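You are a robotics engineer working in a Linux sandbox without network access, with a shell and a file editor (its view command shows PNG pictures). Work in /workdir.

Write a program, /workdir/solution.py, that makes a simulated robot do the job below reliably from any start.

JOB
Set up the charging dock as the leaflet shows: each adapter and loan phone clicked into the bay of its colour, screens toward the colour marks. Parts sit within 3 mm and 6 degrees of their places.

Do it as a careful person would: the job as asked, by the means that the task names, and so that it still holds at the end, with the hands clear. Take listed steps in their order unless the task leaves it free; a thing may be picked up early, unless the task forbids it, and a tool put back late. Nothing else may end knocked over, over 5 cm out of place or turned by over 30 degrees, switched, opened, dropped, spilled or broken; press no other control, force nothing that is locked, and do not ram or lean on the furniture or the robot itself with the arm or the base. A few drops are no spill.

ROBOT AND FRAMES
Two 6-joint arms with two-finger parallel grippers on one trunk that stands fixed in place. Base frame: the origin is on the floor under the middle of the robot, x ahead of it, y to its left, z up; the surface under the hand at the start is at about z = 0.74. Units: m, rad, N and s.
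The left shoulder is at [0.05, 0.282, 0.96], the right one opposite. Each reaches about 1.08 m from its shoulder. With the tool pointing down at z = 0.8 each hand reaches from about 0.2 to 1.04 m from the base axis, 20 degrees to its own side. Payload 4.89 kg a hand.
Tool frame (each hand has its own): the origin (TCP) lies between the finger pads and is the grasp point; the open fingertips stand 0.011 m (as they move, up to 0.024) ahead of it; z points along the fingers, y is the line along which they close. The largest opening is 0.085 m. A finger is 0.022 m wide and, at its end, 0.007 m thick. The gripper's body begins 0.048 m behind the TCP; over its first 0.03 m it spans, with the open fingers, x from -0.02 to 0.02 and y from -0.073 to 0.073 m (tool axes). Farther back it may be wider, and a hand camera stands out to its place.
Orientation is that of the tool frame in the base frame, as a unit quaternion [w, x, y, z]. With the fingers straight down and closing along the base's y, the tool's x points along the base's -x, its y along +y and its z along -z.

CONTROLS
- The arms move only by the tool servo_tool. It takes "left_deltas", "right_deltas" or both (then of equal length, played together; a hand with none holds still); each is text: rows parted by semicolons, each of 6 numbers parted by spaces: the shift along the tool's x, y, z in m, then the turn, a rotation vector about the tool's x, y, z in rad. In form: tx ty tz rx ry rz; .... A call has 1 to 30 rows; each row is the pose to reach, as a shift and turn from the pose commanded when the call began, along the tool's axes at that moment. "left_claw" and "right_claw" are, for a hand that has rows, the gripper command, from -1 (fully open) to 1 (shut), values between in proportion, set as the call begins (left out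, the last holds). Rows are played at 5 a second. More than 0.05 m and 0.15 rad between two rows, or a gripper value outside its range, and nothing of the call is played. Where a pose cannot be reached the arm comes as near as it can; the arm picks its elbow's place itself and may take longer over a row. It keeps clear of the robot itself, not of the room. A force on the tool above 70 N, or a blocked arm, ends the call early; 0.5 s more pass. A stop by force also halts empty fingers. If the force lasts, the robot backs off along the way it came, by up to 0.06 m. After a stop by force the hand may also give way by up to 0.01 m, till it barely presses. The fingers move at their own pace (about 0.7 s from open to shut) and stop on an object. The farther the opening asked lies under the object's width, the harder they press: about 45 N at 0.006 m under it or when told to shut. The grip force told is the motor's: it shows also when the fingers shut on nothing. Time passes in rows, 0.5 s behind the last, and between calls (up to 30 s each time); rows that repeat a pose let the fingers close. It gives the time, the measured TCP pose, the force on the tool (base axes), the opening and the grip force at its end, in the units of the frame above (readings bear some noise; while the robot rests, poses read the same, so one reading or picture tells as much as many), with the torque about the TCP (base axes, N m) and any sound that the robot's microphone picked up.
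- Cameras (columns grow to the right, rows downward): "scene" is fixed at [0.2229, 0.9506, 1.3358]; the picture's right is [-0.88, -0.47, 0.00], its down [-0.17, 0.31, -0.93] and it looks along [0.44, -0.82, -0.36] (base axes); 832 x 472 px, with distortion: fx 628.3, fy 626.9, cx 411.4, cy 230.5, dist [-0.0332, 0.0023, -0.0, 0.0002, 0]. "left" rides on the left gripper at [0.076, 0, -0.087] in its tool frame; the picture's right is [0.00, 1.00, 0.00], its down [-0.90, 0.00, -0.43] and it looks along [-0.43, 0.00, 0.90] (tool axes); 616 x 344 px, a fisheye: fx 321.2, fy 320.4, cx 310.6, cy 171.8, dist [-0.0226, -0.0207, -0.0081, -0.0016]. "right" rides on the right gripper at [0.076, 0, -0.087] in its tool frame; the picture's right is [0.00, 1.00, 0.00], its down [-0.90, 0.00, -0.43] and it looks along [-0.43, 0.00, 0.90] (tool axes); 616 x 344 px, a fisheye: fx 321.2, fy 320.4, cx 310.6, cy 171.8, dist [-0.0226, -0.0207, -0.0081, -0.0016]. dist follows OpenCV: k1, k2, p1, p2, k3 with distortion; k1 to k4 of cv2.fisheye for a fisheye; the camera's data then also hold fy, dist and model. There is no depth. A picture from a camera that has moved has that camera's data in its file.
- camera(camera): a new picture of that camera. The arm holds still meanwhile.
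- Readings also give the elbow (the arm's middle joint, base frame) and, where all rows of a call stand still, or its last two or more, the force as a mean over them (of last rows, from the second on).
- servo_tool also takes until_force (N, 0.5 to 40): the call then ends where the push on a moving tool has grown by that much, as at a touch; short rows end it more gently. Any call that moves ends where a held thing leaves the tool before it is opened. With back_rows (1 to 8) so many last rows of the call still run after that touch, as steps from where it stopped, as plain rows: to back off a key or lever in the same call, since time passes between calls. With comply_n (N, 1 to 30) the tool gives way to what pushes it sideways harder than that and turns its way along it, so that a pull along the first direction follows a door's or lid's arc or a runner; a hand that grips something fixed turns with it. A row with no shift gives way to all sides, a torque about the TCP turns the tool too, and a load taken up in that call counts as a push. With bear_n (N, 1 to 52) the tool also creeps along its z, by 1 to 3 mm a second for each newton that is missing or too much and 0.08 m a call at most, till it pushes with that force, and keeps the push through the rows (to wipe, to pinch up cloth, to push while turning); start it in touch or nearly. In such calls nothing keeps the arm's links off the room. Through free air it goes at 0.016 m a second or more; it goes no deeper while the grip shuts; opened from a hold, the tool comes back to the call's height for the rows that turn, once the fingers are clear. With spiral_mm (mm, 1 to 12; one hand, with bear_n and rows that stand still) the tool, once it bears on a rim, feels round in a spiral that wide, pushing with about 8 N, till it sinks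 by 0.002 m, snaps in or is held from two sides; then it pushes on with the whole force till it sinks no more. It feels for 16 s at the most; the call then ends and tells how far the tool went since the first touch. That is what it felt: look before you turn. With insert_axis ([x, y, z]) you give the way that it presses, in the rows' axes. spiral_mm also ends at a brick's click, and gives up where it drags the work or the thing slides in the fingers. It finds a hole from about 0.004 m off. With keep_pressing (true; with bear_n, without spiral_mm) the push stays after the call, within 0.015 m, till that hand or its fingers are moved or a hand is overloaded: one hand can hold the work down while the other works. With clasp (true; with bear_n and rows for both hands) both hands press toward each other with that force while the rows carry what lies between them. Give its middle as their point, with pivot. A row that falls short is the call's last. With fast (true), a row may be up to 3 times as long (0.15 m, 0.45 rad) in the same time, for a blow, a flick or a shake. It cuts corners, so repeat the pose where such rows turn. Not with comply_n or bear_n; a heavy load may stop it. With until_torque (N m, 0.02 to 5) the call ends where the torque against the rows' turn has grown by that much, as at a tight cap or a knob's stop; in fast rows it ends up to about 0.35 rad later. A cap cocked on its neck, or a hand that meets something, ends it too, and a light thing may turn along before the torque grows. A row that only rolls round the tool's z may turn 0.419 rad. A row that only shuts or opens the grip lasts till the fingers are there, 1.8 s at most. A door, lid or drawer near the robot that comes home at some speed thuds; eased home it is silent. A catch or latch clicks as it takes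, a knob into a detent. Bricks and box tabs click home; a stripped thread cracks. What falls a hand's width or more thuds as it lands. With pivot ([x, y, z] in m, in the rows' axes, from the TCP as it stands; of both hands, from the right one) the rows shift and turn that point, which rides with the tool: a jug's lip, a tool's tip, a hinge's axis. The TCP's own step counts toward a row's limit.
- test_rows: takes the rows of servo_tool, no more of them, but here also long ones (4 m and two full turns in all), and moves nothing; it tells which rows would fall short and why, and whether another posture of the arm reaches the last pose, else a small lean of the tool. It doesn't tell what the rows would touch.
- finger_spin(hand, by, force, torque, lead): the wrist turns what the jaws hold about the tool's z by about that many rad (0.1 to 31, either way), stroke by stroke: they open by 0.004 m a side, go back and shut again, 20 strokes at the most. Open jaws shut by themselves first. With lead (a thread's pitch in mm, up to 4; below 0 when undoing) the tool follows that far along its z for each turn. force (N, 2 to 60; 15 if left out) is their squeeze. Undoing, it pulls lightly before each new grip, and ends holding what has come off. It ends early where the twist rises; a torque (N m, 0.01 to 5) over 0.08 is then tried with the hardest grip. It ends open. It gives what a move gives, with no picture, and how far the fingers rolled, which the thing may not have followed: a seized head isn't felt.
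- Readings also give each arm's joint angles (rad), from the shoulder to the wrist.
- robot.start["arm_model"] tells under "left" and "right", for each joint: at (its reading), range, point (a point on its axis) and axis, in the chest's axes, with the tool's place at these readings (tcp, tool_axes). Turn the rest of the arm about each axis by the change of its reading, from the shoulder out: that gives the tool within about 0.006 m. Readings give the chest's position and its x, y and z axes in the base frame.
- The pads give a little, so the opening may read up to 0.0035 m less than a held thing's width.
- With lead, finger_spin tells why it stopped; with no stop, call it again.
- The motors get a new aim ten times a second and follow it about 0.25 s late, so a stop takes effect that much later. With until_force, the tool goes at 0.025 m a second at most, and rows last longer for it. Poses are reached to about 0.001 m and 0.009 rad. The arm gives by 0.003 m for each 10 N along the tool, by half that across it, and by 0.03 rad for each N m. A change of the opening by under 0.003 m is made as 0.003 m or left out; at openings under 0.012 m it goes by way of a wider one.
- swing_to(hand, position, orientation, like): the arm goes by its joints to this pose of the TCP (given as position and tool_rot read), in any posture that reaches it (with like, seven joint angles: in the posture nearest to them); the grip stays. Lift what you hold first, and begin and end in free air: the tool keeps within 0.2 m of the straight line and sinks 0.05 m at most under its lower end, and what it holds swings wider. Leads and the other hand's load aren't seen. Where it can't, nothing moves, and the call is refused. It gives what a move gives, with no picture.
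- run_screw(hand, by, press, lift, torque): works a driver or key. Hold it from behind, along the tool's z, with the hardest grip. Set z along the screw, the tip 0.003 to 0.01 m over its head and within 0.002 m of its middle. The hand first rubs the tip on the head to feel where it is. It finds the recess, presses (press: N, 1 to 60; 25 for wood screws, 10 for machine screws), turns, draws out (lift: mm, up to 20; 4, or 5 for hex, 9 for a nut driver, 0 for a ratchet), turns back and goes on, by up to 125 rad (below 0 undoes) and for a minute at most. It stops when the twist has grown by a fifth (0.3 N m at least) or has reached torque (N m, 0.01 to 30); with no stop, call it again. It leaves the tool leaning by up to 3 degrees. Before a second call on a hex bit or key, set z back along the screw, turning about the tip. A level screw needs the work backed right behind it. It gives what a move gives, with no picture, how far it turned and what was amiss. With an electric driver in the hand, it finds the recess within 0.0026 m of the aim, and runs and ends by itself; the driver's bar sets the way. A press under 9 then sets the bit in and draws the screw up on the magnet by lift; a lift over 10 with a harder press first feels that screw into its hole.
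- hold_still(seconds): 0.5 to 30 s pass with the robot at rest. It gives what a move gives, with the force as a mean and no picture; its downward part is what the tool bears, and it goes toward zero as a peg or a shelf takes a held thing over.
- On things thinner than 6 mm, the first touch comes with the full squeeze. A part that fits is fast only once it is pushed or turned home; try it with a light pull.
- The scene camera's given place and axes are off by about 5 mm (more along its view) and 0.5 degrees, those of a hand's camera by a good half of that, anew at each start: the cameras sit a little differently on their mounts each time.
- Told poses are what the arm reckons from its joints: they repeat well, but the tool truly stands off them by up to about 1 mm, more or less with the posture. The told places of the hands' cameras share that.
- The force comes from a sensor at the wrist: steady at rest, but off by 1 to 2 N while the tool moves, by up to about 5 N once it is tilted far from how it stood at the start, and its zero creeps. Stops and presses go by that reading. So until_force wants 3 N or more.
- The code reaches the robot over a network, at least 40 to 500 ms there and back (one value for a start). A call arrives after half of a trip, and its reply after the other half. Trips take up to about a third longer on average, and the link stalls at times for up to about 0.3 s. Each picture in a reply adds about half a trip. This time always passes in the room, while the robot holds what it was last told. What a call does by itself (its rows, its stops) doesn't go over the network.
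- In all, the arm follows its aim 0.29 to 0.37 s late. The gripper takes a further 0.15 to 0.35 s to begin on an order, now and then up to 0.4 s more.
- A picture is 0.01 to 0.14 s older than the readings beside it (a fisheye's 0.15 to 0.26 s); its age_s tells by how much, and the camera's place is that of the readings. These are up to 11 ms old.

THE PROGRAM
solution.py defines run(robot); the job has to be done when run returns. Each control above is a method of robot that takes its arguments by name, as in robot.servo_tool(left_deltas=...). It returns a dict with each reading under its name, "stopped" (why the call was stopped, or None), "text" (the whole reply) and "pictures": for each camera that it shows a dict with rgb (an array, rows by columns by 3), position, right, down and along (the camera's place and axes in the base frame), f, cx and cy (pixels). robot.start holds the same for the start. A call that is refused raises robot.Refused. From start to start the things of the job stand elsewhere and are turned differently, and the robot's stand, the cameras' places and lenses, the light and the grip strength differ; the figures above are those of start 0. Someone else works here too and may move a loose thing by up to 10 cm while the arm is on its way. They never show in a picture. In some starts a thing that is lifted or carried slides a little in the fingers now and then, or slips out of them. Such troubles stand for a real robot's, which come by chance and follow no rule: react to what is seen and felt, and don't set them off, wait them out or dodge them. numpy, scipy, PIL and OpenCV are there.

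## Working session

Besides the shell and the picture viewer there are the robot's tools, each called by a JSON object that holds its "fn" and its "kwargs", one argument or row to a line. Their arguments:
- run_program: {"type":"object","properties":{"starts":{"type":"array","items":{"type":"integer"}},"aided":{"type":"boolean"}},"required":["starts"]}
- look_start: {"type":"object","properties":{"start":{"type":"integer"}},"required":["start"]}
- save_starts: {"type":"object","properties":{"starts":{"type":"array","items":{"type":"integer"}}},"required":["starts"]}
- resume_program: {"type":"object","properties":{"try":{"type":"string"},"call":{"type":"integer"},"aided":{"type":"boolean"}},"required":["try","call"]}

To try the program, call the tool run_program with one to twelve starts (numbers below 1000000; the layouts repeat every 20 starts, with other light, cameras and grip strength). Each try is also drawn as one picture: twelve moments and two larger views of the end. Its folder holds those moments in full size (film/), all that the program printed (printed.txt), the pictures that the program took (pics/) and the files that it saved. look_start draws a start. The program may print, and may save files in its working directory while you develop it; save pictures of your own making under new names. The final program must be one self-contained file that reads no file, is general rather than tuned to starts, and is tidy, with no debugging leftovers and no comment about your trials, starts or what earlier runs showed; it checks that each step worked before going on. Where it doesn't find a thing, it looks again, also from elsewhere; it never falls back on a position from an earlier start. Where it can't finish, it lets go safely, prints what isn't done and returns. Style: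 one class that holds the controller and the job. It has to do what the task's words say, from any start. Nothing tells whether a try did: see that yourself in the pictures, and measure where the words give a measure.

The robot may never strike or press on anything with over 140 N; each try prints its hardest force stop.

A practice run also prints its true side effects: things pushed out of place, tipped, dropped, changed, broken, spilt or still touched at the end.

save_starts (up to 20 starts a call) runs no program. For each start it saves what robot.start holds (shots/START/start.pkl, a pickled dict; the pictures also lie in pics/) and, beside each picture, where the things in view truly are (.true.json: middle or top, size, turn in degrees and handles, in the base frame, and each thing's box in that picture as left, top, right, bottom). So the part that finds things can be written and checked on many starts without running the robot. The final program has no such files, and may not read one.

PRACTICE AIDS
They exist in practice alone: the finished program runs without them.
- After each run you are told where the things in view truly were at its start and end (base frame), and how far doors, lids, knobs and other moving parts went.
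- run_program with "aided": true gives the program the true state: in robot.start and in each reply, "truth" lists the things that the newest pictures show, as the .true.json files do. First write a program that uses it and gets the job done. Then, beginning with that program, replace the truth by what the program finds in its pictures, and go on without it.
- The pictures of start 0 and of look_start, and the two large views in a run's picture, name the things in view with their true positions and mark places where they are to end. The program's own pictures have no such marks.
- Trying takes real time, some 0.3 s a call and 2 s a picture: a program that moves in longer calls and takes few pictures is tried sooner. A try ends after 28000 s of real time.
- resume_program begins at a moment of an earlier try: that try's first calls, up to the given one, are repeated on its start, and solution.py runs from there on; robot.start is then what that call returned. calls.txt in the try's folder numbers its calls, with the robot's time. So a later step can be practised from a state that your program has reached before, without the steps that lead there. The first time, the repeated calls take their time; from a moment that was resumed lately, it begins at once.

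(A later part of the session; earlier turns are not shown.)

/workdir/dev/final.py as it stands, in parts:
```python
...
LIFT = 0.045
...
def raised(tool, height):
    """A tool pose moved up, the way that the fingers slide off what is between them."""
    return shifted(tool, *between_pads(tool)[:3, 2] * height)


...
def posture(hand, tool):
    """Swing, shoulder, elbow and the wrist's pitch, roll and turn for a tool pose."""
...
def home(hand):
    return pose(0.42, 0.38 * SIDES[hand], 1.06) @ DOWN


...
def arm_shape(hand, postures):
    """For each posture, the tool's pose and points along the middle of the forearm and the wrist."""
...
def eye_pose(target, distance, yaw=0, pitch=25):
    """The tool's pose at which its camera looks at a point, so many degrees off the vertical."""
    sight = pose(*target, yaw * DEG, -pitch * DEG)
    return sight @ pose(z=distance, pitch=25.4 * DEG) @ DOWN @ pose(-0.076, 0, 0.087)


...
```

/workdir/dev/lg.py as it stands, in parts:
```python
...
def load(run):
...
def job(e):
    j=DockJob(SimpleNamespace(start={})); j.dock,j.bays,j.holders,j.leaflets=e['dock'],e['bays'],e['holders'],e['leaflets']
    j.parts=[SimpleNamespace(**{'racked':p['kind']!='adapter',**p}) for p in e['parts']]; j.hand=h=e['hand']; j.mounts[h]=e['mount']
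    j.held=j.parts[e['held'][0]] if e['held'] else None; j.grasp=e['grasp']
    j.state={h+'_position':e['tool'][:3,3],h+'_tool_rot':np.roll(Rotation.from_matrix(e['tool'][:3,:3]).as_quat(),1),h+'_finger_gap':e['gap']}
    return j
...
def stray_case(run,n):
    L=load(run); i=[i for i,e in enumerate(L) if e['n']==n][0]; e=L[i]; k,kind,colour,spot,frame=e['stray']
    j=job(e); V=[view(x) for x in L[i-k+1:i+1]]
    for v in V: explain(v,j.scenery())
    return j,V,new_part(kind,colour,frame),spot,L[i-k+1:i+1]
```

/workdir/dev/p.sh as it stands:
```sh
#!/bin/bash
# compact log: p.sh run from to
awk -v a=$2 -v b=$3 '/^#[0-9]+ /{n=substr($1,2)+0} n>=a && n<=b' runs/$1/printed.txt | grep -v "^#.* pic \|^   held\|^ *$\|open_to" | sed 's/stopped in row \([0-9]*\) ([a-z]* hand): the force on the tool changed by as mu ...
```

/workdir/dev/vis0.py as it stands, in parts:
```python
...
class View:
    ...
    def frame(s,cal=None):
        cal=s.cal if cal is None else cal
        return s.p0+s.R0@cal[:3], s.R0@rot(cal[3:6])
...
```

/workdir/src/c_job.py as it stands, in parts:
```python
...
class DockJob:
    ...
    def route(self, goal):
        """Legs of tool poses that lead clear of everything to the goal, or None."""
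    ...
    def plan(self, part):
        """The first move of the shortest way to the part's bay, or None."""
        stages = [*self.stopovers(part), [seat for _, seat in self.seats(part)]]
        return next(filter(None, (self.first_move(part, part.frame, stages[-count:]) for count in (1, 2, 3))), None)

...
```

View /workdir/runs/023_start117/film.png

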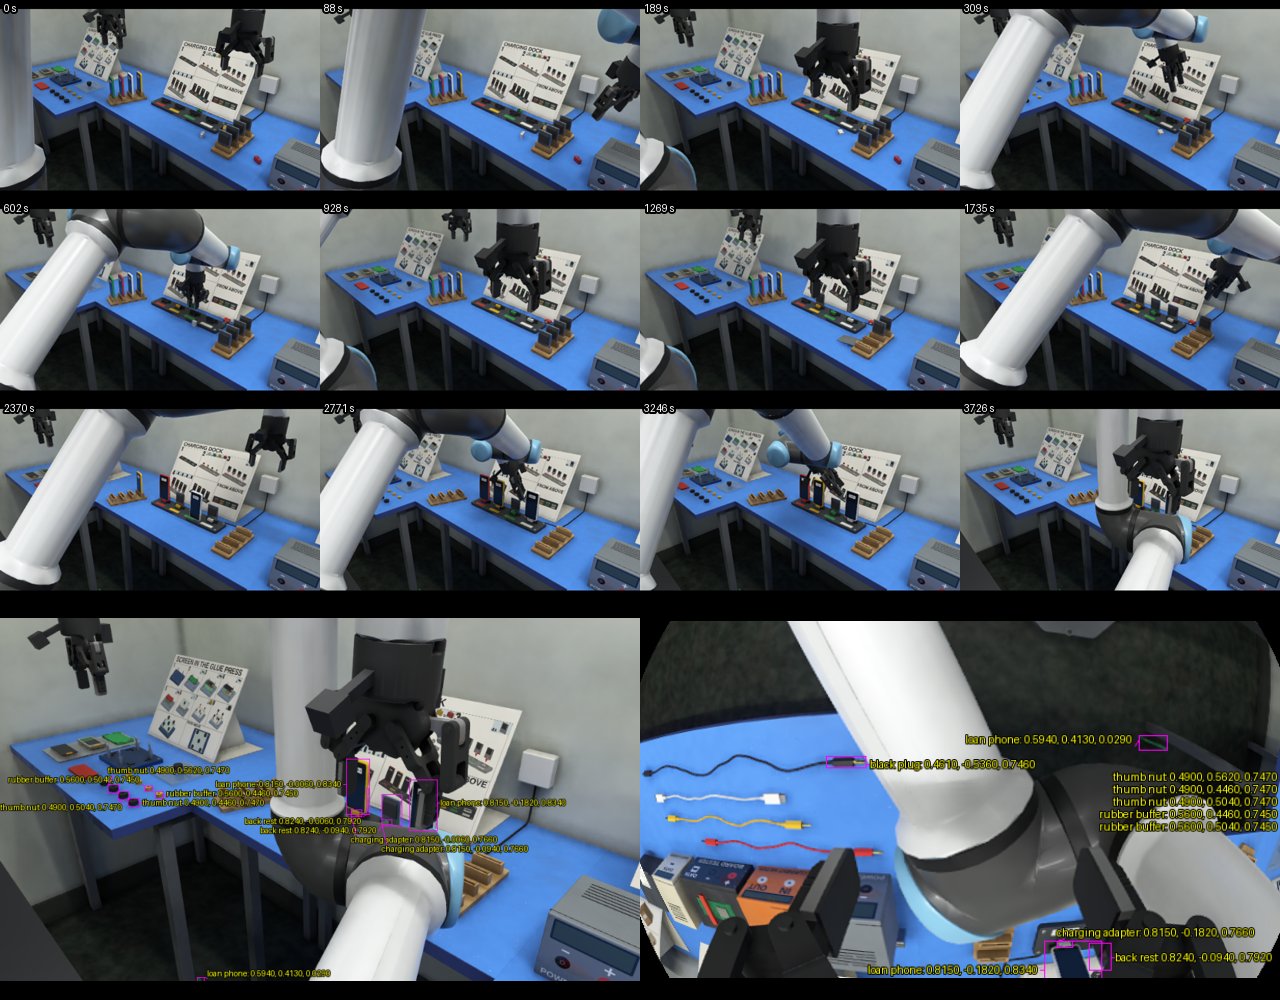

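```bash
cd /workdir && export OMP_NUM_THREADS=1; grep -n "robot's body\|out of reach" runs/02[0-3]*/printed.txt | cut -c1-330 | head -20; sed -n '1452p;1649p;1842p' runs/023_start117/calls.txt | cut -c1-300; dev/p.sh 023_start117 1640 1655; dev/p.sh 023_start117 1834 1846
```

```text
runs/023_start107/printed.txt:1008:#793 travel r  [0.4832, 0.164, 0.8188] [-1.5, 1.3, -2.4] 0.0703  ["right hand out of reach, approached as far as the arm can: row 24 (row 24: the arm would meet the robot's body; short by 0.01 m and 0.035 rad)"] 
runs/023_start107/printed.txt:1009:#794 travel r  [0.4831, 0.1636, 0.8184] [-1.4, 1.5, -1.9] 0.0703  ["right hand out of reach, approached as far as the arm can: row 1 (row 1: the arm would meet the robot's body; short by 0.035 m and 0.035 rad)"] 
runs/023_start117/printed.txt:1765:#1452 travel r  [0.2988, -0.465, 1.0301] [0.3, 0.2, 0.9] 0.0853  ["right hand out of reach, approached as far as the arm can: row 14 (row 14: the arm would meet the robot's body; short by 0.02 m and 0.052 rad)"] 
runs/023_start117/printed.txt:1772:#1457 travel r  [0.2628, -0.3221, 1.1733] [0.4, 0.0, 0.1] 0.0853 stopped in row 1 (right hand): the arm was blocked (arm near the robot's bo ["right hand out of reach, approached as far as the arm can: row 1 (row 1: the arm would meet the robot's body; short by 0.018 m and 0.0 rad)", 'stops so 
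runs/023_start117/printed.txt:1775:#1459 travel r  [0.266, -0.3327, 1.2172] [0.5, 0.6, -0.3] 0.0853 stopped in row 2 (right hand): the arm was blocked (arm near the robot's bo ["right hand out of reach, approached as far as the arm can: row 1 (row 1: the arm would meet the robot's body; short by 0.004 m and 0.0 rad)", 'stops so 
runs/023_start117/printed.txt:1979:#1649 travel r  [0.2984, -0.4705, 1.0328] [0.5, 0.9, 0.6] 0.0853  ["right hand out of reach, approached as far as the arm can: row 13 (row 13: the arm would meet the robot's body; short by 0.006 m and 0.017 rad)", 'stops so far: 4'] 
runs/023_start117/printed.txt:2186:#1842 travel r  [0.2975, -0.4733, 1.0331] [0.6, 1.3, 0.7] 0.0853  ["right hand out of reach, approached as far as the arm can: row 13 (row 13: the arm would meet the robot's body; short by 0.009 m and 0.017 rad)", 'stops so far: 4'] 
runs/023_start117/printed.txt:2190:#1845 travel r  [0.3975, -0.3944, 1.0709] [0.5, 0.1, -0.1] 0.0853  ['right hand out of reach, approached as far as the arm can: row 13 (row 13: joint 2 at its end (1 is at the shoulder); short by 0.029 m and 0.035 rad)', 'stops so far: 4'] 
1452 2868.1 s servo_tool
1649 3293.9 s servo_tool
1842 3718.7 s servo_tool
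#1640 travel l  [0.4213, 0.3801, 1.0597] [0.6, -0.6, 1.2] 0.0853  ['stops so far: 4'] 
#1641 travel r  [0.5733, -0.3913, 0.9337] [-0.3, 0.3, 1.5] 0.0853  ['stops so far: 4'] 
#1643 travel r  [0.594, -0.4827, 0.9617] [0.8, -0.5, -0.4] 0.0853  ['stops so far: 4'] 
#1645 travel r  [0.5733, -0.5741, 0.9332] [0.8, 0.5, -0.1] 0.0853  ['stops so far: 4'] 
#1647 travel r  [0.5161, -0.599, 0.8846] [1.5, 0.3, -0.4] 0.0853  ['stops so far: 4'] 
#1649 travel r  [0.2984, -0.4705, 1.0328] [0.5, 0.9, 0.6] 0.0853  ["right hand out of reach, approached as far as the arm can: row 13 (row 13: the arm would meet the robot's body; short by 0.006 m and
Setback: the right hand was held up on its way.
#1650 release r  [0.2974, -0.4701, 1.0782] [0.5, 1.2, 0.2] 0.0853  ['stops so far: 4'] 
#1651 travel r  [0.3336, -0.3074, 1.0182] [0.4, 0.7, 0.8] 0.0853  ['stops so far: 4'] 
#1652 travel r  [0.6406, -0.408, 1.0986] [0.5, -0.9, -0.8] 0.0853  ['stops so far: 4'] 
#1653 travel r  [0.6863, -0.3606, 1.0507] [0.3, -1.1, -0.1] 0.0853  ['stops so far: 4'] 
#1655 travel r  [0.8209, -0.3597, 1.0386] [0.3, 0.0, 0.0] 0.0853  ['stops so far: 4'] 
#1834 travel r  [0.5726, -0.3914, 0.9325] [0.1, 0.1, 1.4] 0.0853  ['stops so far: 4'] 
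#1836 travel r  [0.5941, -0.4826, 0.9619] [0.4, -0.4, -0.2] 0.0853  ['stops so far: 4'] 
#1838 travel r  [0.5734, -0.5743, 0.9335] [1.3, 0.7, -0.4] 0.0853  ['stops so far: 4'] 
#1840 travel r  [0.5158, -0.5979, 0.884] [1.9, 0.2, -0.2] 0.0853  ['stops so far: 4'] 
#1842 travel r  [0.2975, -0.4733, 1.0331] [0.6, 1.3, 0.7] 0.0853  ["right hand out of reach, approached as far as the arm can: row 13 (row 13: the arm would meet the robot's body; short by 0.009 m and
Setback: the right hand was held up on its way.
#1843 release r  [0.297, -0.473, 1.0786] [0.8, 1.3, 0.4] 0.0853  ['stops so far: 4'] 
#1844 travel r  [0.3343, -0.3103, 1.0211] [0.8, 0.8, 0.4] 0.0853  ['stops so far: 4'] 
#1845 travel r  [0.3975, -0.3944, 1.0709] [0.5, 0.1, -0.1] 0.0853  ['right hand out of reach, approached as far as the arm can: row 13 (row 13: joint 2 at its end (1 is at the shoulder); short by 0.02
Stopped: the right hand was held up on its way.
Not done: phone in the green bay.
END 3725.8 wall 4046 cpu 679 {'phone': ['green']}
```

```bash
cd /workdir && cat src/b_vis.py
```

```text
# ---------------------------------------------------------------- vision
DEBUG = []

def white_samples(picture):
    """The tints of some bright, nearly colourless pixels."""
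    pixels = cv2.blur(np.asarray(picture["rgb"], np.float32), (5, 5))[::8, ::8].reshape(-1, 3)
    high, low = pixels.max(1), pixels.min(1)
    pixels = pixels[(low > 0.7 * high) & (high > 120) & (high < 250) & (pixels[:, 0] > 0.87 * pixels[:, 2])]
    pixels = pixels[np.argsort(pixels.max(1))[len(pixels) // 2:]]
    return pixels / pixels.mean(1, keepdims=True)


def make_view(picture, tool, gap, mount, tint):
    """A hand camera's picture without its tint, with its pose, its colour masks and its gradients."""
    told = np.eye(4)
    u, _, vt = np.linalg.svd(np.array([picture[k] for k in ("right", "down", "along")], float).T)
    told[:3, :3], told[:3, 3] = u @ vt, picture["position"]
    image = np.asarray(picture["rgb"] / tint, np.float32)
    smooth = cv2.GaussianBlur(image, (0, 0), 0.8)
    hue, sat, val = cv2.split(cv2.cvtColor(smooth / 255, cv2.COLOR_RGB2HSV))
    blue = (hue > 200) & (hue < 232) & (sat > 0.42) & (val > 0.2)
    light = np.median(val[blue]) if blue.sum() > 500 else 0.8
    masks = {"bench": blue & (val > 0.5 * light),
             "red": ((hue > 325) | (hue < 14)) & (sat > 0.27) & (val > 0.2),
             "yellow": (hue > 38) & (hue < 70) & (sat > 0.22) & (val > 0.3),
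             "green": (hue > 95) & (hue < 180) & (sat > 0.2) & (val > 0.2),
             "white": (sat < 0.2) & (val > 0.68 * light),
             "wood": (hue > 18) & (hue < 40) & (sat > 0.28) & (val > 0.18)}
    slopes = np.stack([cv2.Sobel(smooth, -1, *order, scale=1 / 8) for order in ((1, 0), (0, 1))], -1)
    return SimpleNamespace(told=told, frame=told @ mount, image=image, masks=masks,
                           slopes=slopes, fingers=finger_boxes(tool, gap), lens=np.array(picture["dist"]),
                           focal=np.array([picture["f"], picture["fy"]]),
                           centre=np.array([picture["cx"], picture["cy"]]))


def lens_scale(view, angle):
    return np.polyval(np.r_[view.lens[::-1], 1], np.minimum(angle, 1.2) ** 2)


def project(view, points):
    local = (points - view.frame[:3, 3]) @ view.frame[:3, :3]
    radius = np.hypot(local[..., 0], local[..., 1]) + 1e-12
    angle = np.arctan2(radius, local[..., 2])
    return local[..., :2] * (angle * lens_scale(view, angle) / radius)[..., None] * view.focal + view.centre


def sight_lines(view, pixels):
    flat = (np.asarray(pixels, float) - view.centre) / view.focal
    angle = radius = norm(flat, axis=-1, keepdims=True) + 1e-12
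    for _ in range(10):
        angle = radius / lens_scale(view, angle)
    return np.concatenate([flat * np.sin(angle) / radius, np.cos(angle)], -1) @ view.frame[:3, :3].T


def on_level(view, pixels, z):
    """Where the pixels' lines of sight meet the level z."""
    rays = sight_lines(view, pixels)
    return view.frame[:3, 3] + rays * (z - view.frame[2, 3]) / np.minimum(rays[..., 2:], -0.01)


def in_picture(view, pixels):
    size = np.array(view.image.shape[1::-1])
    return ((pixels > 5) & (pixels < size - 6)).all(-1) & (norm(pixels - view.centre, axis=-1) < 0.49 * size[0])


def in_sight(view, points, boxes=()):
    eye = view.frame[:3, 3]
    free = first_hit(view.fingers + list(boxes), eye, points - eye, -0.4 * MM) >= 1
    return free & in_picture(view, project(view, points))


def lookup(array, pixels):
    index = np.clip(np.rint(pixels).astype(int), 0, np.array(array.shape[1::-1]) - 1)
    return array[index[..., 1], index[..., 0]]


def blobs(view, colour, z):
    """Middle, length and width of each patch of a colour, taken to lie at the level z."""
    mask = cv2.morphologyEx(view.masks[colour].astype(np.uint8), cv2.MORPH_OPEN, np.ones((2, 2), np.uint8))
    for contour in cv2.findContours(mask, cv2.RETR_LIST, cv2.CHAIN_APPROX_NONE)[0]:
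        if len(contour) >= 12:
            middle, sides, _ = cv2.minAreaRect(on_level(view, contour[:, 0] - 1, z)[:, :2].astype(np.float32))
            yield np.r_[middle, z], max(sides), min(sides)


def edge_pixels(view, frames, edges):
    """Where edges fall in the picture, and the unit normals toward their left side."""
    pixels = project(view, apply(frames, edges[:, :3]))
    way = project(view, apply(frames, edges[:, :3] + 1e-4 * edges[:, 3:6])) - pixels
    way /= norm(way, axis=-1, keepdims=True) + 1e-12
    return pixels, way[..., ::-1] * (1, -1)


def contrast(change, mix):
    return np.where(mix.any(-1), np.maximum((change * mix).sum(-1), 0), norm(change, axis=-1))


def edge_strength(view, slopes, frames, edges):
    """From 0 to 1, how plainly the picture has each edge."""
    pixels, normals = edge_pixels(view, frames, edges)
    slopes = lookup(slopes, pixels)
    across = contrast(np.einsum("...ck,...k->...c", slopes, normals), edges[:, 6:])
    along = norm(np.einsum("...ck,...k->...c", slopes, normals[..., ::-1] * (1, -1)), axis=-1)
    return across / (across + 2 * along + 12)


def best_try(views, frame, tries, edges, boxes):
    """Of some tries round a pose, the one whose edges lie best on edges in the pictures."""
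    scores = [edge_strength(view, view.slopes, frame @ tries, edges[in_sight(view, apply(frame, edges[:, :3]), boxes)])
              for view in views]
    return frame @ tries[np.hstack(scores).sum(1).argmax()]


def find_edges(view, frame, edges, reach):
    """The nearest strong step across each edge: its pixel, its normal and its strength."""
    pixels, normals = edge_pixels(view, frame, edges)
    steps = span(reach + 2.5, 0.25)
    line = pixels[:, None] + normals[:, None] * steps[:, None]
    way = normals[:, None, ::-1] * (1, -1)
    profile = np.mean([cv2.remap(view.image, (line + k * way).astype(np.float32), None, cv2.INTER_LINEAR)
                       for k in range(-2, 3)], 0)
    strength, steps = contrast(profile[:, 4:] - profile[:, :-4], edges[:, None, 6:]), steps[2:-2]
    peaks = (strength >= np.roll(strength, 1, 1)) & (strength >= np.roll(strength, -1, 1)) & (abs(steps) <= reach)
    best = np.argmax(strength * peaks * np.exp(-(steps / reach) ** 2), 1)
    peak = (strength * peaks)[np.arange(len(best)), best]
    weight = np.maximum(strength - 0.6 * peak[:, None], 0) * (abs(steps - steps[best, None]) <= 1.5)
    shift = (weight * steps).sum(1) / (weight.sum(1) + 1e-9)
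    return pixels + normals * shift[:, None], normals, peak


def fit_edges(views, frame, edges, boxes, slack, reaches=(3, 2, 1.5)):
    """Draw a pose onto the pictures' edges, within a slack.

    Returns the pose, the share of the edges in sight that were found, and how many were in sight.
    """
    slack = np.asarray(slack) * np.repeat([MM, DEG], 3)
    shown = [(view, edges[in_sight(view, apply(frame, edges[:, :3]), boxes)]) for view in views]
    shown = [(view, some) for view, some in shown if len(some)]
    if sum(len(some) for _, some in shown) < 15:
        return frame, 0.0, 0

    def misses(change):
        trial = frame @ from_vector(change * slack)
        return np.concatenate([((project(view, apply(trial, some[:, :3])) - pixels) * normals).sum(1)
                               for (view, some), (pixels, normals, _) in zip(shown, found)])

    change = np.zeros(6)
    for reach in reaches:
        found = [find_edges(view, frame @ from_vector(change * slack), some, reach) for view, some in shown]
        strength = np.concatenate([peak for _, _, peak in found])
        miss = misses(change)
        slope = np.array([(misses(change + 0.01 * axis) - miss) / 0.01 for axis in np.eye(6)]).T
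        for _ in range(6):
            weight = np.clip((strength - 3) / 12, 0, 1) / (1 + (3 * miss / reach) ** 2)
            step = -np.linalg.solve(slope.T * weight @ slope + np.eye(6), slope.T @ (weight * miss) + change)
            change, miss = change + step, miss + slope @ step
    return frame @ from_vector(change * slack), np.mean((abs(miss) < 0.9) & (strength > 5)), len(miss)


def find_dock(view):
    """The dock's pose and each colour's place along it, from four marks in an even row."""
    marks = [[middle for middle, length, width in blobs(view, colour, BENCH_Z + DOCK_HEIGHT)
              if abs(length - 0.056) < 0.011 and abs(width - 0.018) < 0.009] for colour in COLOURS]
    for row in map(np.array, product(*marks)):
        places = (np.argsort(np.argsort(row[:, 1])) - 1.5) * BAY_PITCH
        way = places @ row / norm(places @ row)
        if norm(row - row.mean(0) - np.outer(places, way), axis=1).max() < 0.008:
            return pose(*row.mean(0), yaw=np.arctan2(-way[0], way[1])), dict(zip(COLOURS, places))
    return None


def fit_mount(views, dock, edges):
    """How a camera truly sits on its hand, and the dock's pose, from several views of the marks."""
    slack = np.r_[4 * MM, 4 * MM, 6 * MM, [0.5 * DEG] * 3, 0.02, 0.02, 0.02 * MM, 0.1 * DEG, 0.1 * DEG, 0.1]

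    def place(change):
        for view in views:
            view.frame = view.told @ from_vector(change[:6] * slack[:6])
        return dock @ from_vector(change[6:12] * slack[6:])

    def misses(change):
        points = apply(place(change), edges[:, :3])
        return np.concatenate([((project(view, points) - pixels) * normals).sum(1)[good] + change[12]
                               for view, pixels, normals, good in found] + [change])

    change = np.zeros(13)
    for reach in (12, 8, 4, 2):
        frame, found = place(change), []
        for view in views:
            pixels, normals, peak = find_edges(view, frame, edges, reach)
            found.append((view, pixels, normals, (peak > 12) & in_sight(view, apply(frame, edges[:, :3]))))
        change = least_squares(misses, change, loss="soft_l1", f_scale=0.5).x
    return from_vector(change[:6] * slack[:6]), place(change), np.median(abs(misses(change)))


def find_footprints(views, dock, z, colour, inside, yaws, count):
    """Poses at the level z where a patch of this colour and shape is ringed by bare bench.

    inside is a picture of the shape, 2 mm a cell: 1 in it, -1 on bare bench, 0 where either may be.
    """
    xs, ys = np.arange(-0.30, 0.40, 0.002), span(0.6, 0.002)
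    cells = apply(dock, np.stack(np.meshgrid(xs, ys, [z - dock[2, 3]], indexing="ij"), -1).reshape(-1, 3))
    seen, bare, coloured = np.zeros((3, len(cells)))
    for view in views:
        pixels, shown = project(view, cells), in_sight(view, cells)
        seen += shown
        bare += shown & lookup(view.masks["bench"], pixels)
        coloured += shown & lookup(view.masks[colour], pixels)
    evidence = np.where(bare > 0.2 * seen, -1, coloured > 0.2 * seen).astype(np.float32).reshape(len(xs), -1)
    middle = (np.array(inside.shape[::-1]) - 1) / 2
    scores = np.array([cv2.filter2D(evidence, -1, cv2.warpAffine(
        inside, cv2.getRotationMatrix2D(tuple(middle), yaw / DEG, 1), inside.shape[::-1]),
        borderType=cv2.BORDER_CONSTANT) for yaw in yaws]) / abs(inside).sum()
    scores[:, :, abs(ys) > 0.46] = 0
    frames = []
    while len(frames) < count and scores.max() > 0.45:
        k, i, j = np.unravel_index(scores.argmax(), scores.shape)
        frames.append(dock @ pose(xs[i], ys[j], z - dock[2, 3], yaws[k]))
        scores[:, np.hypot(xs[:, None] - xs[i], ys - ys[j]) < 0.12] = 0
    return frames


def find_holders(views, dock):
    x, y = np.abs(np.meshgrid(span(120, 2), span(120, 2), indexing="ij"))
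    inside = 2.0 * ((x < 95) & (y < 39)) - ((x < 107) & (y < 51))
    inside[(abs(y - 39) < 2) & (x < 95)] = 0
    return find_footprints(views, dock, BENCH_Z + HOLDER_FLOOR, "wood", inside.astype(np.float32),
                           span(88, 2) * DEG, 2)


def find_leaflet(views, dock):
    """The middle of the leaflet's lower edge."""
    x, y = np.meshgrid(span(80, 2), span(240, 2), indexing="ij")
    inside = 2.0 * ((x > 0) & (x < 24) & (abs(y) < 210)) - ((x > -14) & (x < 24) & (abs(y) < 234))
    return find_footprints(views, dock, BENCH_Z, "white", inside.astype(np.float32), span(14, 1) * DEG, 1)


def new_part(kind, colour, frame=None, racked=False):
    return SimpleNamespace(kind=kind, colour=colour, frame=frame, racked=racked, bay=None)


def name_of(part):
    return f"{part.colour} {part.kind}" if part.colour else part.kind


def match(views, part, frame, boxes, slack, tries=np.eye(4)[None], pivot=None, **options):
    """Fit a part to the pictures, from the best of some tries round a pose. Tries and slack count from the pivot."""
    pivot = frame if pivot is None else pivot
    inner = inv(pivot) @ frame
    edges = part_edges(part.kind, part.colour)
    edges = np.c_[apply(inner, edges[:, :3]), edges[:, 3:6] @ inner[:3, :3].T, edges[:, 6:]]
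    best = best_try(views, pivot, tries, edges, boxes + part_boxes(part.kind, frame))
    best, quality, count = fit_edges(views, best, edges, boxes + part_boxes(part.kind, best @ inner), slack, **options)
    return SimpleNamespace(frame=best @ inner, quality=quality, weight=count * (quality - 0.4))


def share(views, points, *colours, boxes=()):
    """How often the points that are in sight show one of the colours."""
    hits = np.concatenate([np.any([lookup(view.masks[colour], project(view, points)) for colour in colours], 0)
                           [in_sight(view, points, boxes)] for view in views])
    return hits.sum() / max(len(hits), len(points) / 2)


def top_points(kind, frame):
    return apply(frame, np.array(list(product((-0.2, 0.2), (-0.38, -0.28, 0.28, 0.38), [1]))) * KINDS[kind].size)


def is_gone(views, frame, half):
    """Whether the bench shows through a box."""
    return share(views, box_points(frame, np.maximum(half - 0.005, 0), (7, 5, 3)), "bench") > 0.1


def find_racked(views, holder):
    """The phones and back rests that stand in a holder."""
    slots = [holder @ pose(x) for x in HOLDER_SLOTS]
    tries = offsets(span(0.006, 0.001), span(0.0045, 0.0015))
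    for slot in slots:
        colour = max(COLOURS, key=lambda colour: share(views, top_points("phone", slot), colour))
        for part in (new_part("phone", colour, slot, True), new_part("back rest", None, slot @ pose(pitch=REST_LEAN), True)):
            boxes = holder_boxes(holder) + [part_boxes(part.kind, other)[0] for other in slots if other is not slot]
            fit = match(views, part, part.frame, boxes, STANDING, tries)
            part.frame = fit.frame
            face = box_points(*box(fit.frame, (-2, -2), (-15, 15), (35, 65)), (1, 4, 4))
            filled = (share(views, top_points("phone", fit.frame), colour) if part.colour
                      else 1 - share(views, face, "bench", "wood"))
            if DEBUG: DEBUG.append((part, fit.quality, filled, filled))
            if fit.quality > FAIR_FIT and filled > 0.5:
                yield part
                break


def explain(view, scenery):
    """Note in a view which sort of known thing each pixel should show, and how far off that is."""
    rows, columns = view.image.shape[:2]
    pixels = np.stack(np.meshgrid(np.arange(0.5, columns, 2), np.arange(0.5, rows, 2)), -1)
    rays, eye = sight_lines(view, pixels.reshape(-1, 2)), view.frame[:3, 3]
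    scenery = dict(scenery, other=scenery["other"] + view.fingers)
    depths = {sort: first_hit(boxes, eye, rays, 0.002 * np.array([1, 1, sort == "other"]))
              .reshape(pixels.shape[:2]).repeat(2, 0).repeat(2, 1)[:rows, :columns] for sort, boxes in scenery.items()}
    inside = in_picture(view, np.stack(np.meshgrid(range(columns), range(rows)), -1))
    view.depth = np.min(list(depths.values()), 0, initial=2) * inside
    view.shows = {sort: depth == view.depth for sort, depth in depths.items() if sort != "other"}
    bright, dim = cv2.blur(view.image.max(-1), (3, 3)), cv2.blur(view.image.min(-1), (3, 3))
    view.masks["dock"] = (bright < 1.35 * np.median(np.r_[80, bright[view.shows["dock"]]])) & (bright - dim < 35)


def evidence(view, part):
    """How much each pixel of an explained view speaks for a stray part (up to 1) or against it (-1)."""
    colour = part.colour or "white"
    unlike = set(view.shows) - ({colour} if part.kind == "adapter" else {colour, "dock", "white"})
    bare = view.masks["bench"] | np.any([view.masks[sort] & view.shows[sort] for sort in unlike], 0)
    own = view.masks[colour] & np.any([shown for sort, shown in view.shows.items() if sort != colour], 0)
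    dark = view.masks["dock"] & view.shows["dock"]
    strange = (view.shows["bench"] | view.shows["wood"] | view.shows["dock"]) * (0.3 if part.kind == "adapter" else 1)
    return cv2.GaussianBlur(np.select([bare, own, dark], [-1, 1, -0.2], strange).astype(np.float32), (0, 0), 1)


def support(view, signs, points):
    """The evidence at points in space; none outside the picture or behind known things."""
    pixels = project(view, points)
    return lookup(signs, pixels) * (norm(points - view.frame[:3, 3], axis=-1) < lookup(view.depth, pixels) + 0.006)


def find_spots(views, part, dock, boxes, count):
    """The likeliest places of a stray part: where the views agree on something unknown."""
    axes = np.arange(-0.19, 0.28, 0.004), span(BENCH_HALF, 0.004), np.array([-9, -1, 7, 15, 27, 40]) * MM
    cells = apply(dock, np.stack(np.meshgrid(*axes, indexing="ij"), -1))
    signs = np.array([support(view, evidence(view, part), cells) for view in views])
    agreed = np.maximum(signs.sum(0) / (1.5 + (signs != 0).sum(0)), 0)
    agreed[agreed > 0.1] *= box_distance(boxes, cells[agreed > 0.1]) > 0.002
    scores = cv2.GaussianBlur(agreed, (0, 0), KINDS[part.kind].size[1] / 0.016)
    for _ in range(count):
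        spot = cells.reshape(-1, 3)[scores.argmax()]
        if DEBUG: DEBUG.append((spot, scores.max()))
        yield spot
        scores[norm(cells - spot, axis=-1) < 0.05] = 0


def search_silhouettes(views, part, spot, boxes, level):
    """The few poses near a spot whose silhouettes cover the evidence best: flat on a level, or with none, anyhow."""
    size, (points, normals) = KINDS[part.kind].size, part_skin(part.kind)
    foot, random = pose(z=-size[2] / 2), np.random.default_rng(0)
    rim = outline([size / MM * (0, y, z) / 2 for y, z in ((-1, -1), (1, -1), (1, 1), (-1, 1))], step=size[1] / MM / 5)
    clues = [(view, evidence(view, part), 2 * cv2.blur(view.slopes.reshape(*view.depth.shape, 6), (5, 5))
              .reshape(view.slopes.shape)) for view in views]
    near = boxes_near(boxes, spot, norm(size) + 0.05)

    def scores(frames):
        skin, total = apply(frames @ foot, points), 0
        outward = normals @ np.swapaxes(frames[..., :3, :3], -1, -2)
        for view, sign, slopes in clues:
            way = view.frame[:3, 3] - skin
            total += (np.maximum((outward * way).sum(-1), 0) / norm(way, axis=-1) * support(view, sign, skin)).mean(-1)
            if part.kind != "adapter":
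                total += 0.3 * edge_strength(view, slopes, frames, rim).mean(-1)
        return total / len(views) + 50 * np.minimum(box_distance(near, skin[..., ::6, :]) + MM, 0).mean(-1)

    free = np.array([1, 1, 0, 0, 0, 1] if level else [1] * 6)
    frames = from_vector(random.normal(0, np.repeat([0.13 * norm(size), 2], 3), (1800, 6)) * free + np.r_[spot, 0, 0, 0])
    if level:
        frames = frames @ ([pose(), pose(pitch=90 * DEG), pose(roll=90 * DEG)] * 600)
        frames[:, 2, 3] = level + abs(frames[:, 2, :3]) @ size / 2
    frames = frames[np.argsort(-np.concatenate([scores(some) for some in np.split(frames, 3)]))]
    for count, scale in zip(np.geomspace(30, 3, 18).round().astype(int), np.geomspace(0.3, 0.02, 18)):
        steps = random.normal(0, scale, (count, 7 * free.sum(), 6)) * np.repeat([0.3 * norm(size), 1], 3)
        steps *= free * (random.random(steps.shape) < 0.5)
        steps[:, 0] = 0
        trials = from_vector(steps) @ frames[:count, None]
        trials[..., :3, 3] = frames[:count, None, :3, 3] + steps[..., :3]
        values = scores(trials)
        frames = trials[np.arange(count), values.argmax(1)][np.argsort(-values.max(1))]
    if DEBUG: DEBUG.append(('sil', values.max(1), frames @ foot))
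    return frames @ foot


def pad_shade(views, frame, boxes):
    """How bright a back rest is where its pad should be, against the same place at its other end."""
    pad = [(-7, y) for y in (-12, 0, 12)] + [(x, y) for x in (-6.3, -5.6) for y in (-18, 18)]
    pad = np.array([(x, y, z) for x, y in pad for z in range(45, 64, 2)]) * MM
    shades = []
    for trial in (frame, frame @ end_over_end("back rest")):
        points, hiding = apply(trial, pad), boxes + part_boxes("back rest", trial)
        shades.append(np.concatenate([lookup(view.image, project(view, points[in_sight(view, points, hiding)]))[:, 2]
                                      for view in views]))
    return np.median(shades[0] + 5) / np.median(shades[1] + 5) if min(map(len, shades)) > 5 else 1


def colour_of(views, kind, frame, boxes):
    """The colour that a part's narrow sides show; white if they show no other."""
    points, normals = part_skin(kind)
    points, boxes = apply(frame, points[normals[:, 0] == 0]), boxes + part_boxes(kind, frame)
    return max(COLOURS, key=lambda colour: 0.1 if colour == "white" else share(views, points, colour, boxes=boxes))


def find_stray(views, part, spot, boxes, seats):
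    """The pose of a part near a spot, or None. To lie flat or stand in a seat is likelier than to lean."""
    flips = [flip @ pose(yaw=yaw) for flip in (pose(), end_over_end(part.kind)) for yaw in (0, np.pi)]
    starts, fits = [(seat, GUIDED) for seat in seats], []
    for level in (BENCH_Z, BENCH_Z + DOCK_HEIGHT, None):
        for frame, flip in product(search_silhouettes(views, part, spot, boxes, level), flips):
            starts.append((set_on(part.kind, frame @ flip, *middle_of(part.kind, frame)[:2], level), STANDING)
                          if level else (frame @ flip, ANYHOW))
    for frame, slack in starts:
        pivot = frame if slack is GUIDED else pose(*middle_of(part.kind, frame))
        tries = offsets(span(0.006, 0.001), span(0.006, 0.001)) if slack is STANDING else offsets()
        fit = match(views, part, frame, boxes, slack, tries, pivot, reaches=(7, 5, 3, 2, 1.5)[2 * (slack is STANDING):])
        fit.weight *= 1 if slack is ANYHOW else 1.3
        if DEBUG: DEBUG.append(('fit', slack, fit))
        if fit.quality > GOOD_FIT and (fit.frame[2, 2] > -0.9 or part.kind == "phone"):
            fits.append(fit)
    fits = [fit for fit in fits if part.colour in (None, colour_of(views, part.kind, fit.frame, boxes))]
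    if not fits:
        return None
    frame = max(fits, key=lambda fit: fit.weight).frame
    if part.kind == "back rest" and pad_shade(views, frame, boxes) > 1:
        return frame @ end_over_end(part.kind)
    return frame
```

```bash
cd /workdir && export OMP_NUM_THREADS=1; cat > dev/t37.py <<'E'
from lg import *
L=load('023_start117')
for n in (1445,1447,1449,1451):
    e=[e for e in L if e['n']==n][0]; print(n,e['tool'][:3,3],posture(e['hand'],e['tool']))
j=job(e)
# recover the spot
es=[x for x in L if x['n'] in (1445,1447,1449)]
A=np.zeros((3,3));b=np.zeros(3)
for x in es:
    p=np.array(x['pic']['position']);d=np.array(x['pic']['along']);d/=norm(d);M=np.eye(3)-np.outer(d,d);A+=M;b+=M@p
spot=np.linalg.solve(A,b);print(spot)
goal=eye_pose(spot,0.19+.7*.124,0,68); print(goal[:3,3],posture('right',goal))
for leg in j.route(goal):
    print(len(leg))
    for T in leg[[0,len(leg)//2,-3,-2,-1]]: print('  ',T[:3,3],posture('right',T))
L=load('023_start107')
for e in L:
    if 785<e['n']<800: print(e['n'],e['tool'][:3,3],posture(e['hand'],e['tool']))
P=[]
for r in glob.glob('runs/02[0-3]*/log.pkl'):
    P+=[posture(e['hand'],e['tool']) for e in pickle.load(open(r,'rb'))]
P=np.array(P);print(P.min(0),P.max(0)); print(np.percentile(P,[.1,1,5],axis=0)); print(posture('left',home('left')))
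E
python3 dev/t37.py; dev/p.sh 023_start107 788 800
```

```text
1445 [ 0.57 -0.39  0.93] [ 0.05  0.16  2.03 -0.11  0.33  1.24]
1447 [ 0.59 -0.48  0.96] [ 0.33  0.28  1.68  0.22  0.08 -0.33]
1449 [ 0.57 -0.57  0.93] [ 0.69  0.21  1.89  0.14 -0.31 -2.02]
1451 [ 0.52 -0.6   0.88] [ 1.    0.21  2.15  0.33 -0.68 -2.08]
[ 0.6  -0.48  0.79]
[ 0.45 -0.48  0.88] [ 0.86 -0.01  2.85 -0.54 -0.54 -0.71]
#789 travel l  [0.4824, 0.3502, 0.8746] [-0.9, 0.8, 0.8] 0.0851   
   STRAY yellow phone views 5 spot [-94. 212.  -9.] q 0.89 ([0.532, 0.266, 0.744], -112.0, 90) x [ 0. -0.  1.] z [-0.93  0.38  0.  ] TRUE [ 0.1  0.  -0.2] 90/90
== PLAN yellow phone right w 58 gap 70 bite 5.6 cost 7.97 tilts 60 30 VIA [ 26.  44.  18.  -0.   0. 180.] 1.3s
#791 travel l  [0.4202, 0.38, 1.0603] [0.1, -0.6, -0.1] 0.0851   
#793 travel r  [0.4832, 0.164, 0.8188] [-1.5, 1.3, -2.4] 0.0703  ["right hand out of reach, approached as far as the arm can: row 24 (row 24: the arm would meet the robot's body; short by 0.01 m and 0
#794 travel r  [0.4831, 0.1636, 0.8184] [-1.4, 1.5, -1.9] 0.0703  ["right hand out of reach, approached as far as the arm can: row 1 (row 1: the arm would meet the robot's body; short by 0.035 m and 0
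Setback: the right hand was held up on its way.
#796 release r  [0.483, 0.1637, 0.8635] [-1.3, 1.4, -2.2] 0.0784   
#797 travel r  [0.4392, 0.0627, 0.8731] [-1.3, 1.9, -2.1] 0.0784   
#798 travel r  [0.5077, -0.2299, 1.0514] [1.2, 1.1, -1.1] 0.0784   Traceback (most recent call last):
  File "/workdir/dev/t37.py", line 13, in <module>
    for leg in j.route(goal):
               ~~~~~~~^^^^^^
TypeError: 'NoneType' object is not iterable
```

```bash
cd /workdir && export OMP_NUM_THREADS=1; cat > dev/t37.py <<'E'
from lg import *
L=load('023_start117')
e=[e for e in L if e['n']==1451][0]
j=job(e)
spot=np.array([.598,-.48,.794])
eyes=(eye_pose(spot-(back,0,0),.19+.7*.124+away,0,68+(25-68)*ease) for back,ease,away in product((0,.05,.1,.2),(0,.4),(0,.06)))
goal=next(filter(j.route,eyes)); print(goal[:3,3],posture('right',goal))
for leg in j.route(goal):
    print(len(leg))
    for T in leg[[0,len(leg)//2,-3,-2,-1]]: print('  ',T[:3,3],posture('right',T))
j,V,p,spot,es=stray_case('023_start107',790)
j.parts.append(p)
h,g=j.plan(p); T=raised(p.frame@h.grasp,LIFT); print(h.hand,T[:3,3],posture(h.hand,T)); print(arm_shape(h.hand,posture(h.hand,T)[None])[1][0])
P=[]
for r in glob.glob('runs/02[0-3]*/log.pkl'):
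    P+=[posture(e['hand'],e['tool']) for e in pickle.load(open(r,'rb'))]
P=np.array(P);print(len(P),P.min(0),P.max(0)); print(np.percentile(P,[.1,1,5],axis=0)); print(posture('left',home('left')))
print(P[np.argsort(P[:,0])[:12]]); print(P[np.argsort(P[:,1])[:12]])
E
python3 dev/t37.py; python3 - <<'E'
import pickle,glob
s=pickle.load(open(sorted(glob.glob('/workdir/shots/*/start.pkl'))[0],'rb'))
import pprint; pprint.pprint(s['arm_model']['left'])
E
```

```text
[ 0.24 -0.48  0.96] [ 2.22 -1.5   2.49  0.28 -0.35 -2.27]
20
   [ 0.49 -0.61  0.92] [ 1.06  0.1   2.17  0.33 -0.66 -2.09]
   [ 0.3  -0.5   1.05] [ 1.67 -1.    2.34  0.3  -0.5  -2.18]
   [ 0.32 -0.41  0.94] [ 1.08 -1.31  2.72 -0.2  -0.43 -1.14]
   [ 0.33 -0.41  0.91] [ 0.95 -1.2   2.8  -0.26 -0.38 -0.95]
   [ 0.34 -0.42  0.88] [ 0.87 -1.05  2.87 -0.3  -0.34 -0.82]
4
   [ 0.32 -0.43  0.91] [ 1.1  -1.27  2.79 -0.21 -0.39 -1.06]
   [ 0.29 -0.48  0.95] [ 1.78 -1.46  2.59  0.1  -0.43 -1.8 ]
   [ 0.31 -0.45  0.93] [ 1.4  -1.4   2.69 -0.08 -0.44 -1.38]
   [ 0.29 -0.48  0.95] [ 1.78 -1.46  2.59  0.1  -0.43 -1.8 ]
   [ 0.27 -0.5   0.96] [ 2.22 -1.5   2.49  0.28 -0.35 -2.27]
right [0.52 0.27 0.81] [-1.08  1.14  1.05 -0.18  1.04 -1.78]
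[[ 0.28 -0.01  1.08]
 [ 0.32  0.06  1.02]
 [ 0.36  0.13  0.97]
 [ 0.39  0.2   0.91]
 [ 0.36  0.22  0.91]
 [ 0.33  0.23  0.91]
 [ 0.31  0.25  0.91]
 [ 0.28  0.26  0.91]
 [ 0.29  0.29  0.91]
 [ 0.3   0.31  0.92]
 [ 0.31  0.33  0.92]
 [ 0.32  0.35  0.93]
 [ 0.33  0.35  0.92]
 [ 0.35  0.34  0.91]
 [ 0.36  0.34  0.9 ]
 [ 0.37  0.33  0.9 ]]
10298 [-0.92 -0.37  0.2  -1.05 -1.05 -3.04] [1.   1.37 2.5  0.95 1.11 3.04]
[[-0.84 -0.36  0.24 -1.02 -0.98 -3.  ]
 [-0.77 -0.32  0.32 -0.82 -0.72 -2.85]
 [-0.62  0.26  0.49 -0.73 -0.36 -1.8 ]]
[ 0.27 -0.36  2.08  0.    0.   -0.27]
[[-0.92  0.79  1.42  0.28  0.7   1.99]
 [-0.88  0.51  2.27 -0.53  0.55  0.73]
 [-0.88  0.83  1.35  0.24  0.71  1.93]
 [-0.88  0.71  1.53  0.24  0.71  1.92]
 [-0.87  0.74  1.48  0.24  0.71  1.92]
 [-0.87  0.69  1.62  0.23  0.72  1.91]
 [-0.86  0.88  1.25  0.23  0.71  1.91]
 [-0.86  0.83  1.62 -0.57  0.57  0.7 ]
 [-0.84  0.75  1.47  0.21  0.72  1.88]
 [-0.84  0.71  0.32  0.2   0.72  1.87]
 [-0.84  0.61  1.51  0.11  0.43  1.82]
 [-0.84  0.82  1.66 -0.4   0.7  -2.15]]
[[ 0.26 -0.37  2.07 -0.    0.   -0.26]
 [ 0.26 -0.37  2.08 -0.    0.   -0.26]
 [ 0.26 -0.37  2.08 -0.    0.01 -0.26]
 [ 0.27 -0.37  2.1  -0.1  -0.65 -0.24]
 [ 0.27 -0.37  2.08 -0.    0.   -0.27]
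 [ 0.26 -0.36  2.08 -0.    0.   -0.27]
 [ 0.27 -0.36  2.07  0.   -0.   -0.27]
 [ 0.27 -0.36  2.08 -0.01 -0.64 -0.26]
 [ 0.26 -0.36  2.07  0.    0.   -0.26]
 [ 0.27 -0.36  2.08 -0.    0.   -0.27]
 [ 0.27 -0.36  2.07  0.   -0.   -0.27]
 [ 0.27 -0.36  2.08  0.    0.   -0.27]]
{'at': [0.0733, 0.28484, 0.0, 1.47934, 1.76383, 1.57062, 0.07348],
 'axis': [[0.0, 0.0, -1.0],
          [0.0733, 0.9973, 0.0],
          [0.0, 0.0, 0.0],
          [0.0733, 0.9973, 0.0],
          [-0.0733, -0.9973, 0.0],
          [0.9973, -0.0733, -0.0002],
          [0.0003, 0.0001, 1.0]],
 'point': [[0.06, 0.42, 0.0],
           [0.0499, 0.2824, 0.0],
           [0.0499, 0.2824, 0.0],
           [0.1786, 0.4043, 0.4079],
           [0.5622, 0.3761, 0.3326],
           [0.5529, 0.2494, 0.3326],
           [0.6526, 0.2421, 0.2325]],
 'range': [[-2.96706, 2.96706],
           [-1.65806, 1.95477],
           [0.0, 0.0],
           [0.03491, 2.86234],
           [-1.15192, 4.76475],
           [-2.96706, 2.96706],
           [-3.05433, 3.05433]],
 'slides': [False, False, False, False, False, False, False],
 'tcp': [0.6526, 0.2421, 0.0905],
 'tool_axes': [[-1.0, -0.0001, 0.0003],
               [-0.0001, 1.0, -0.0001],
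               [-0.0003, -0.0001, -1.0]]}
```

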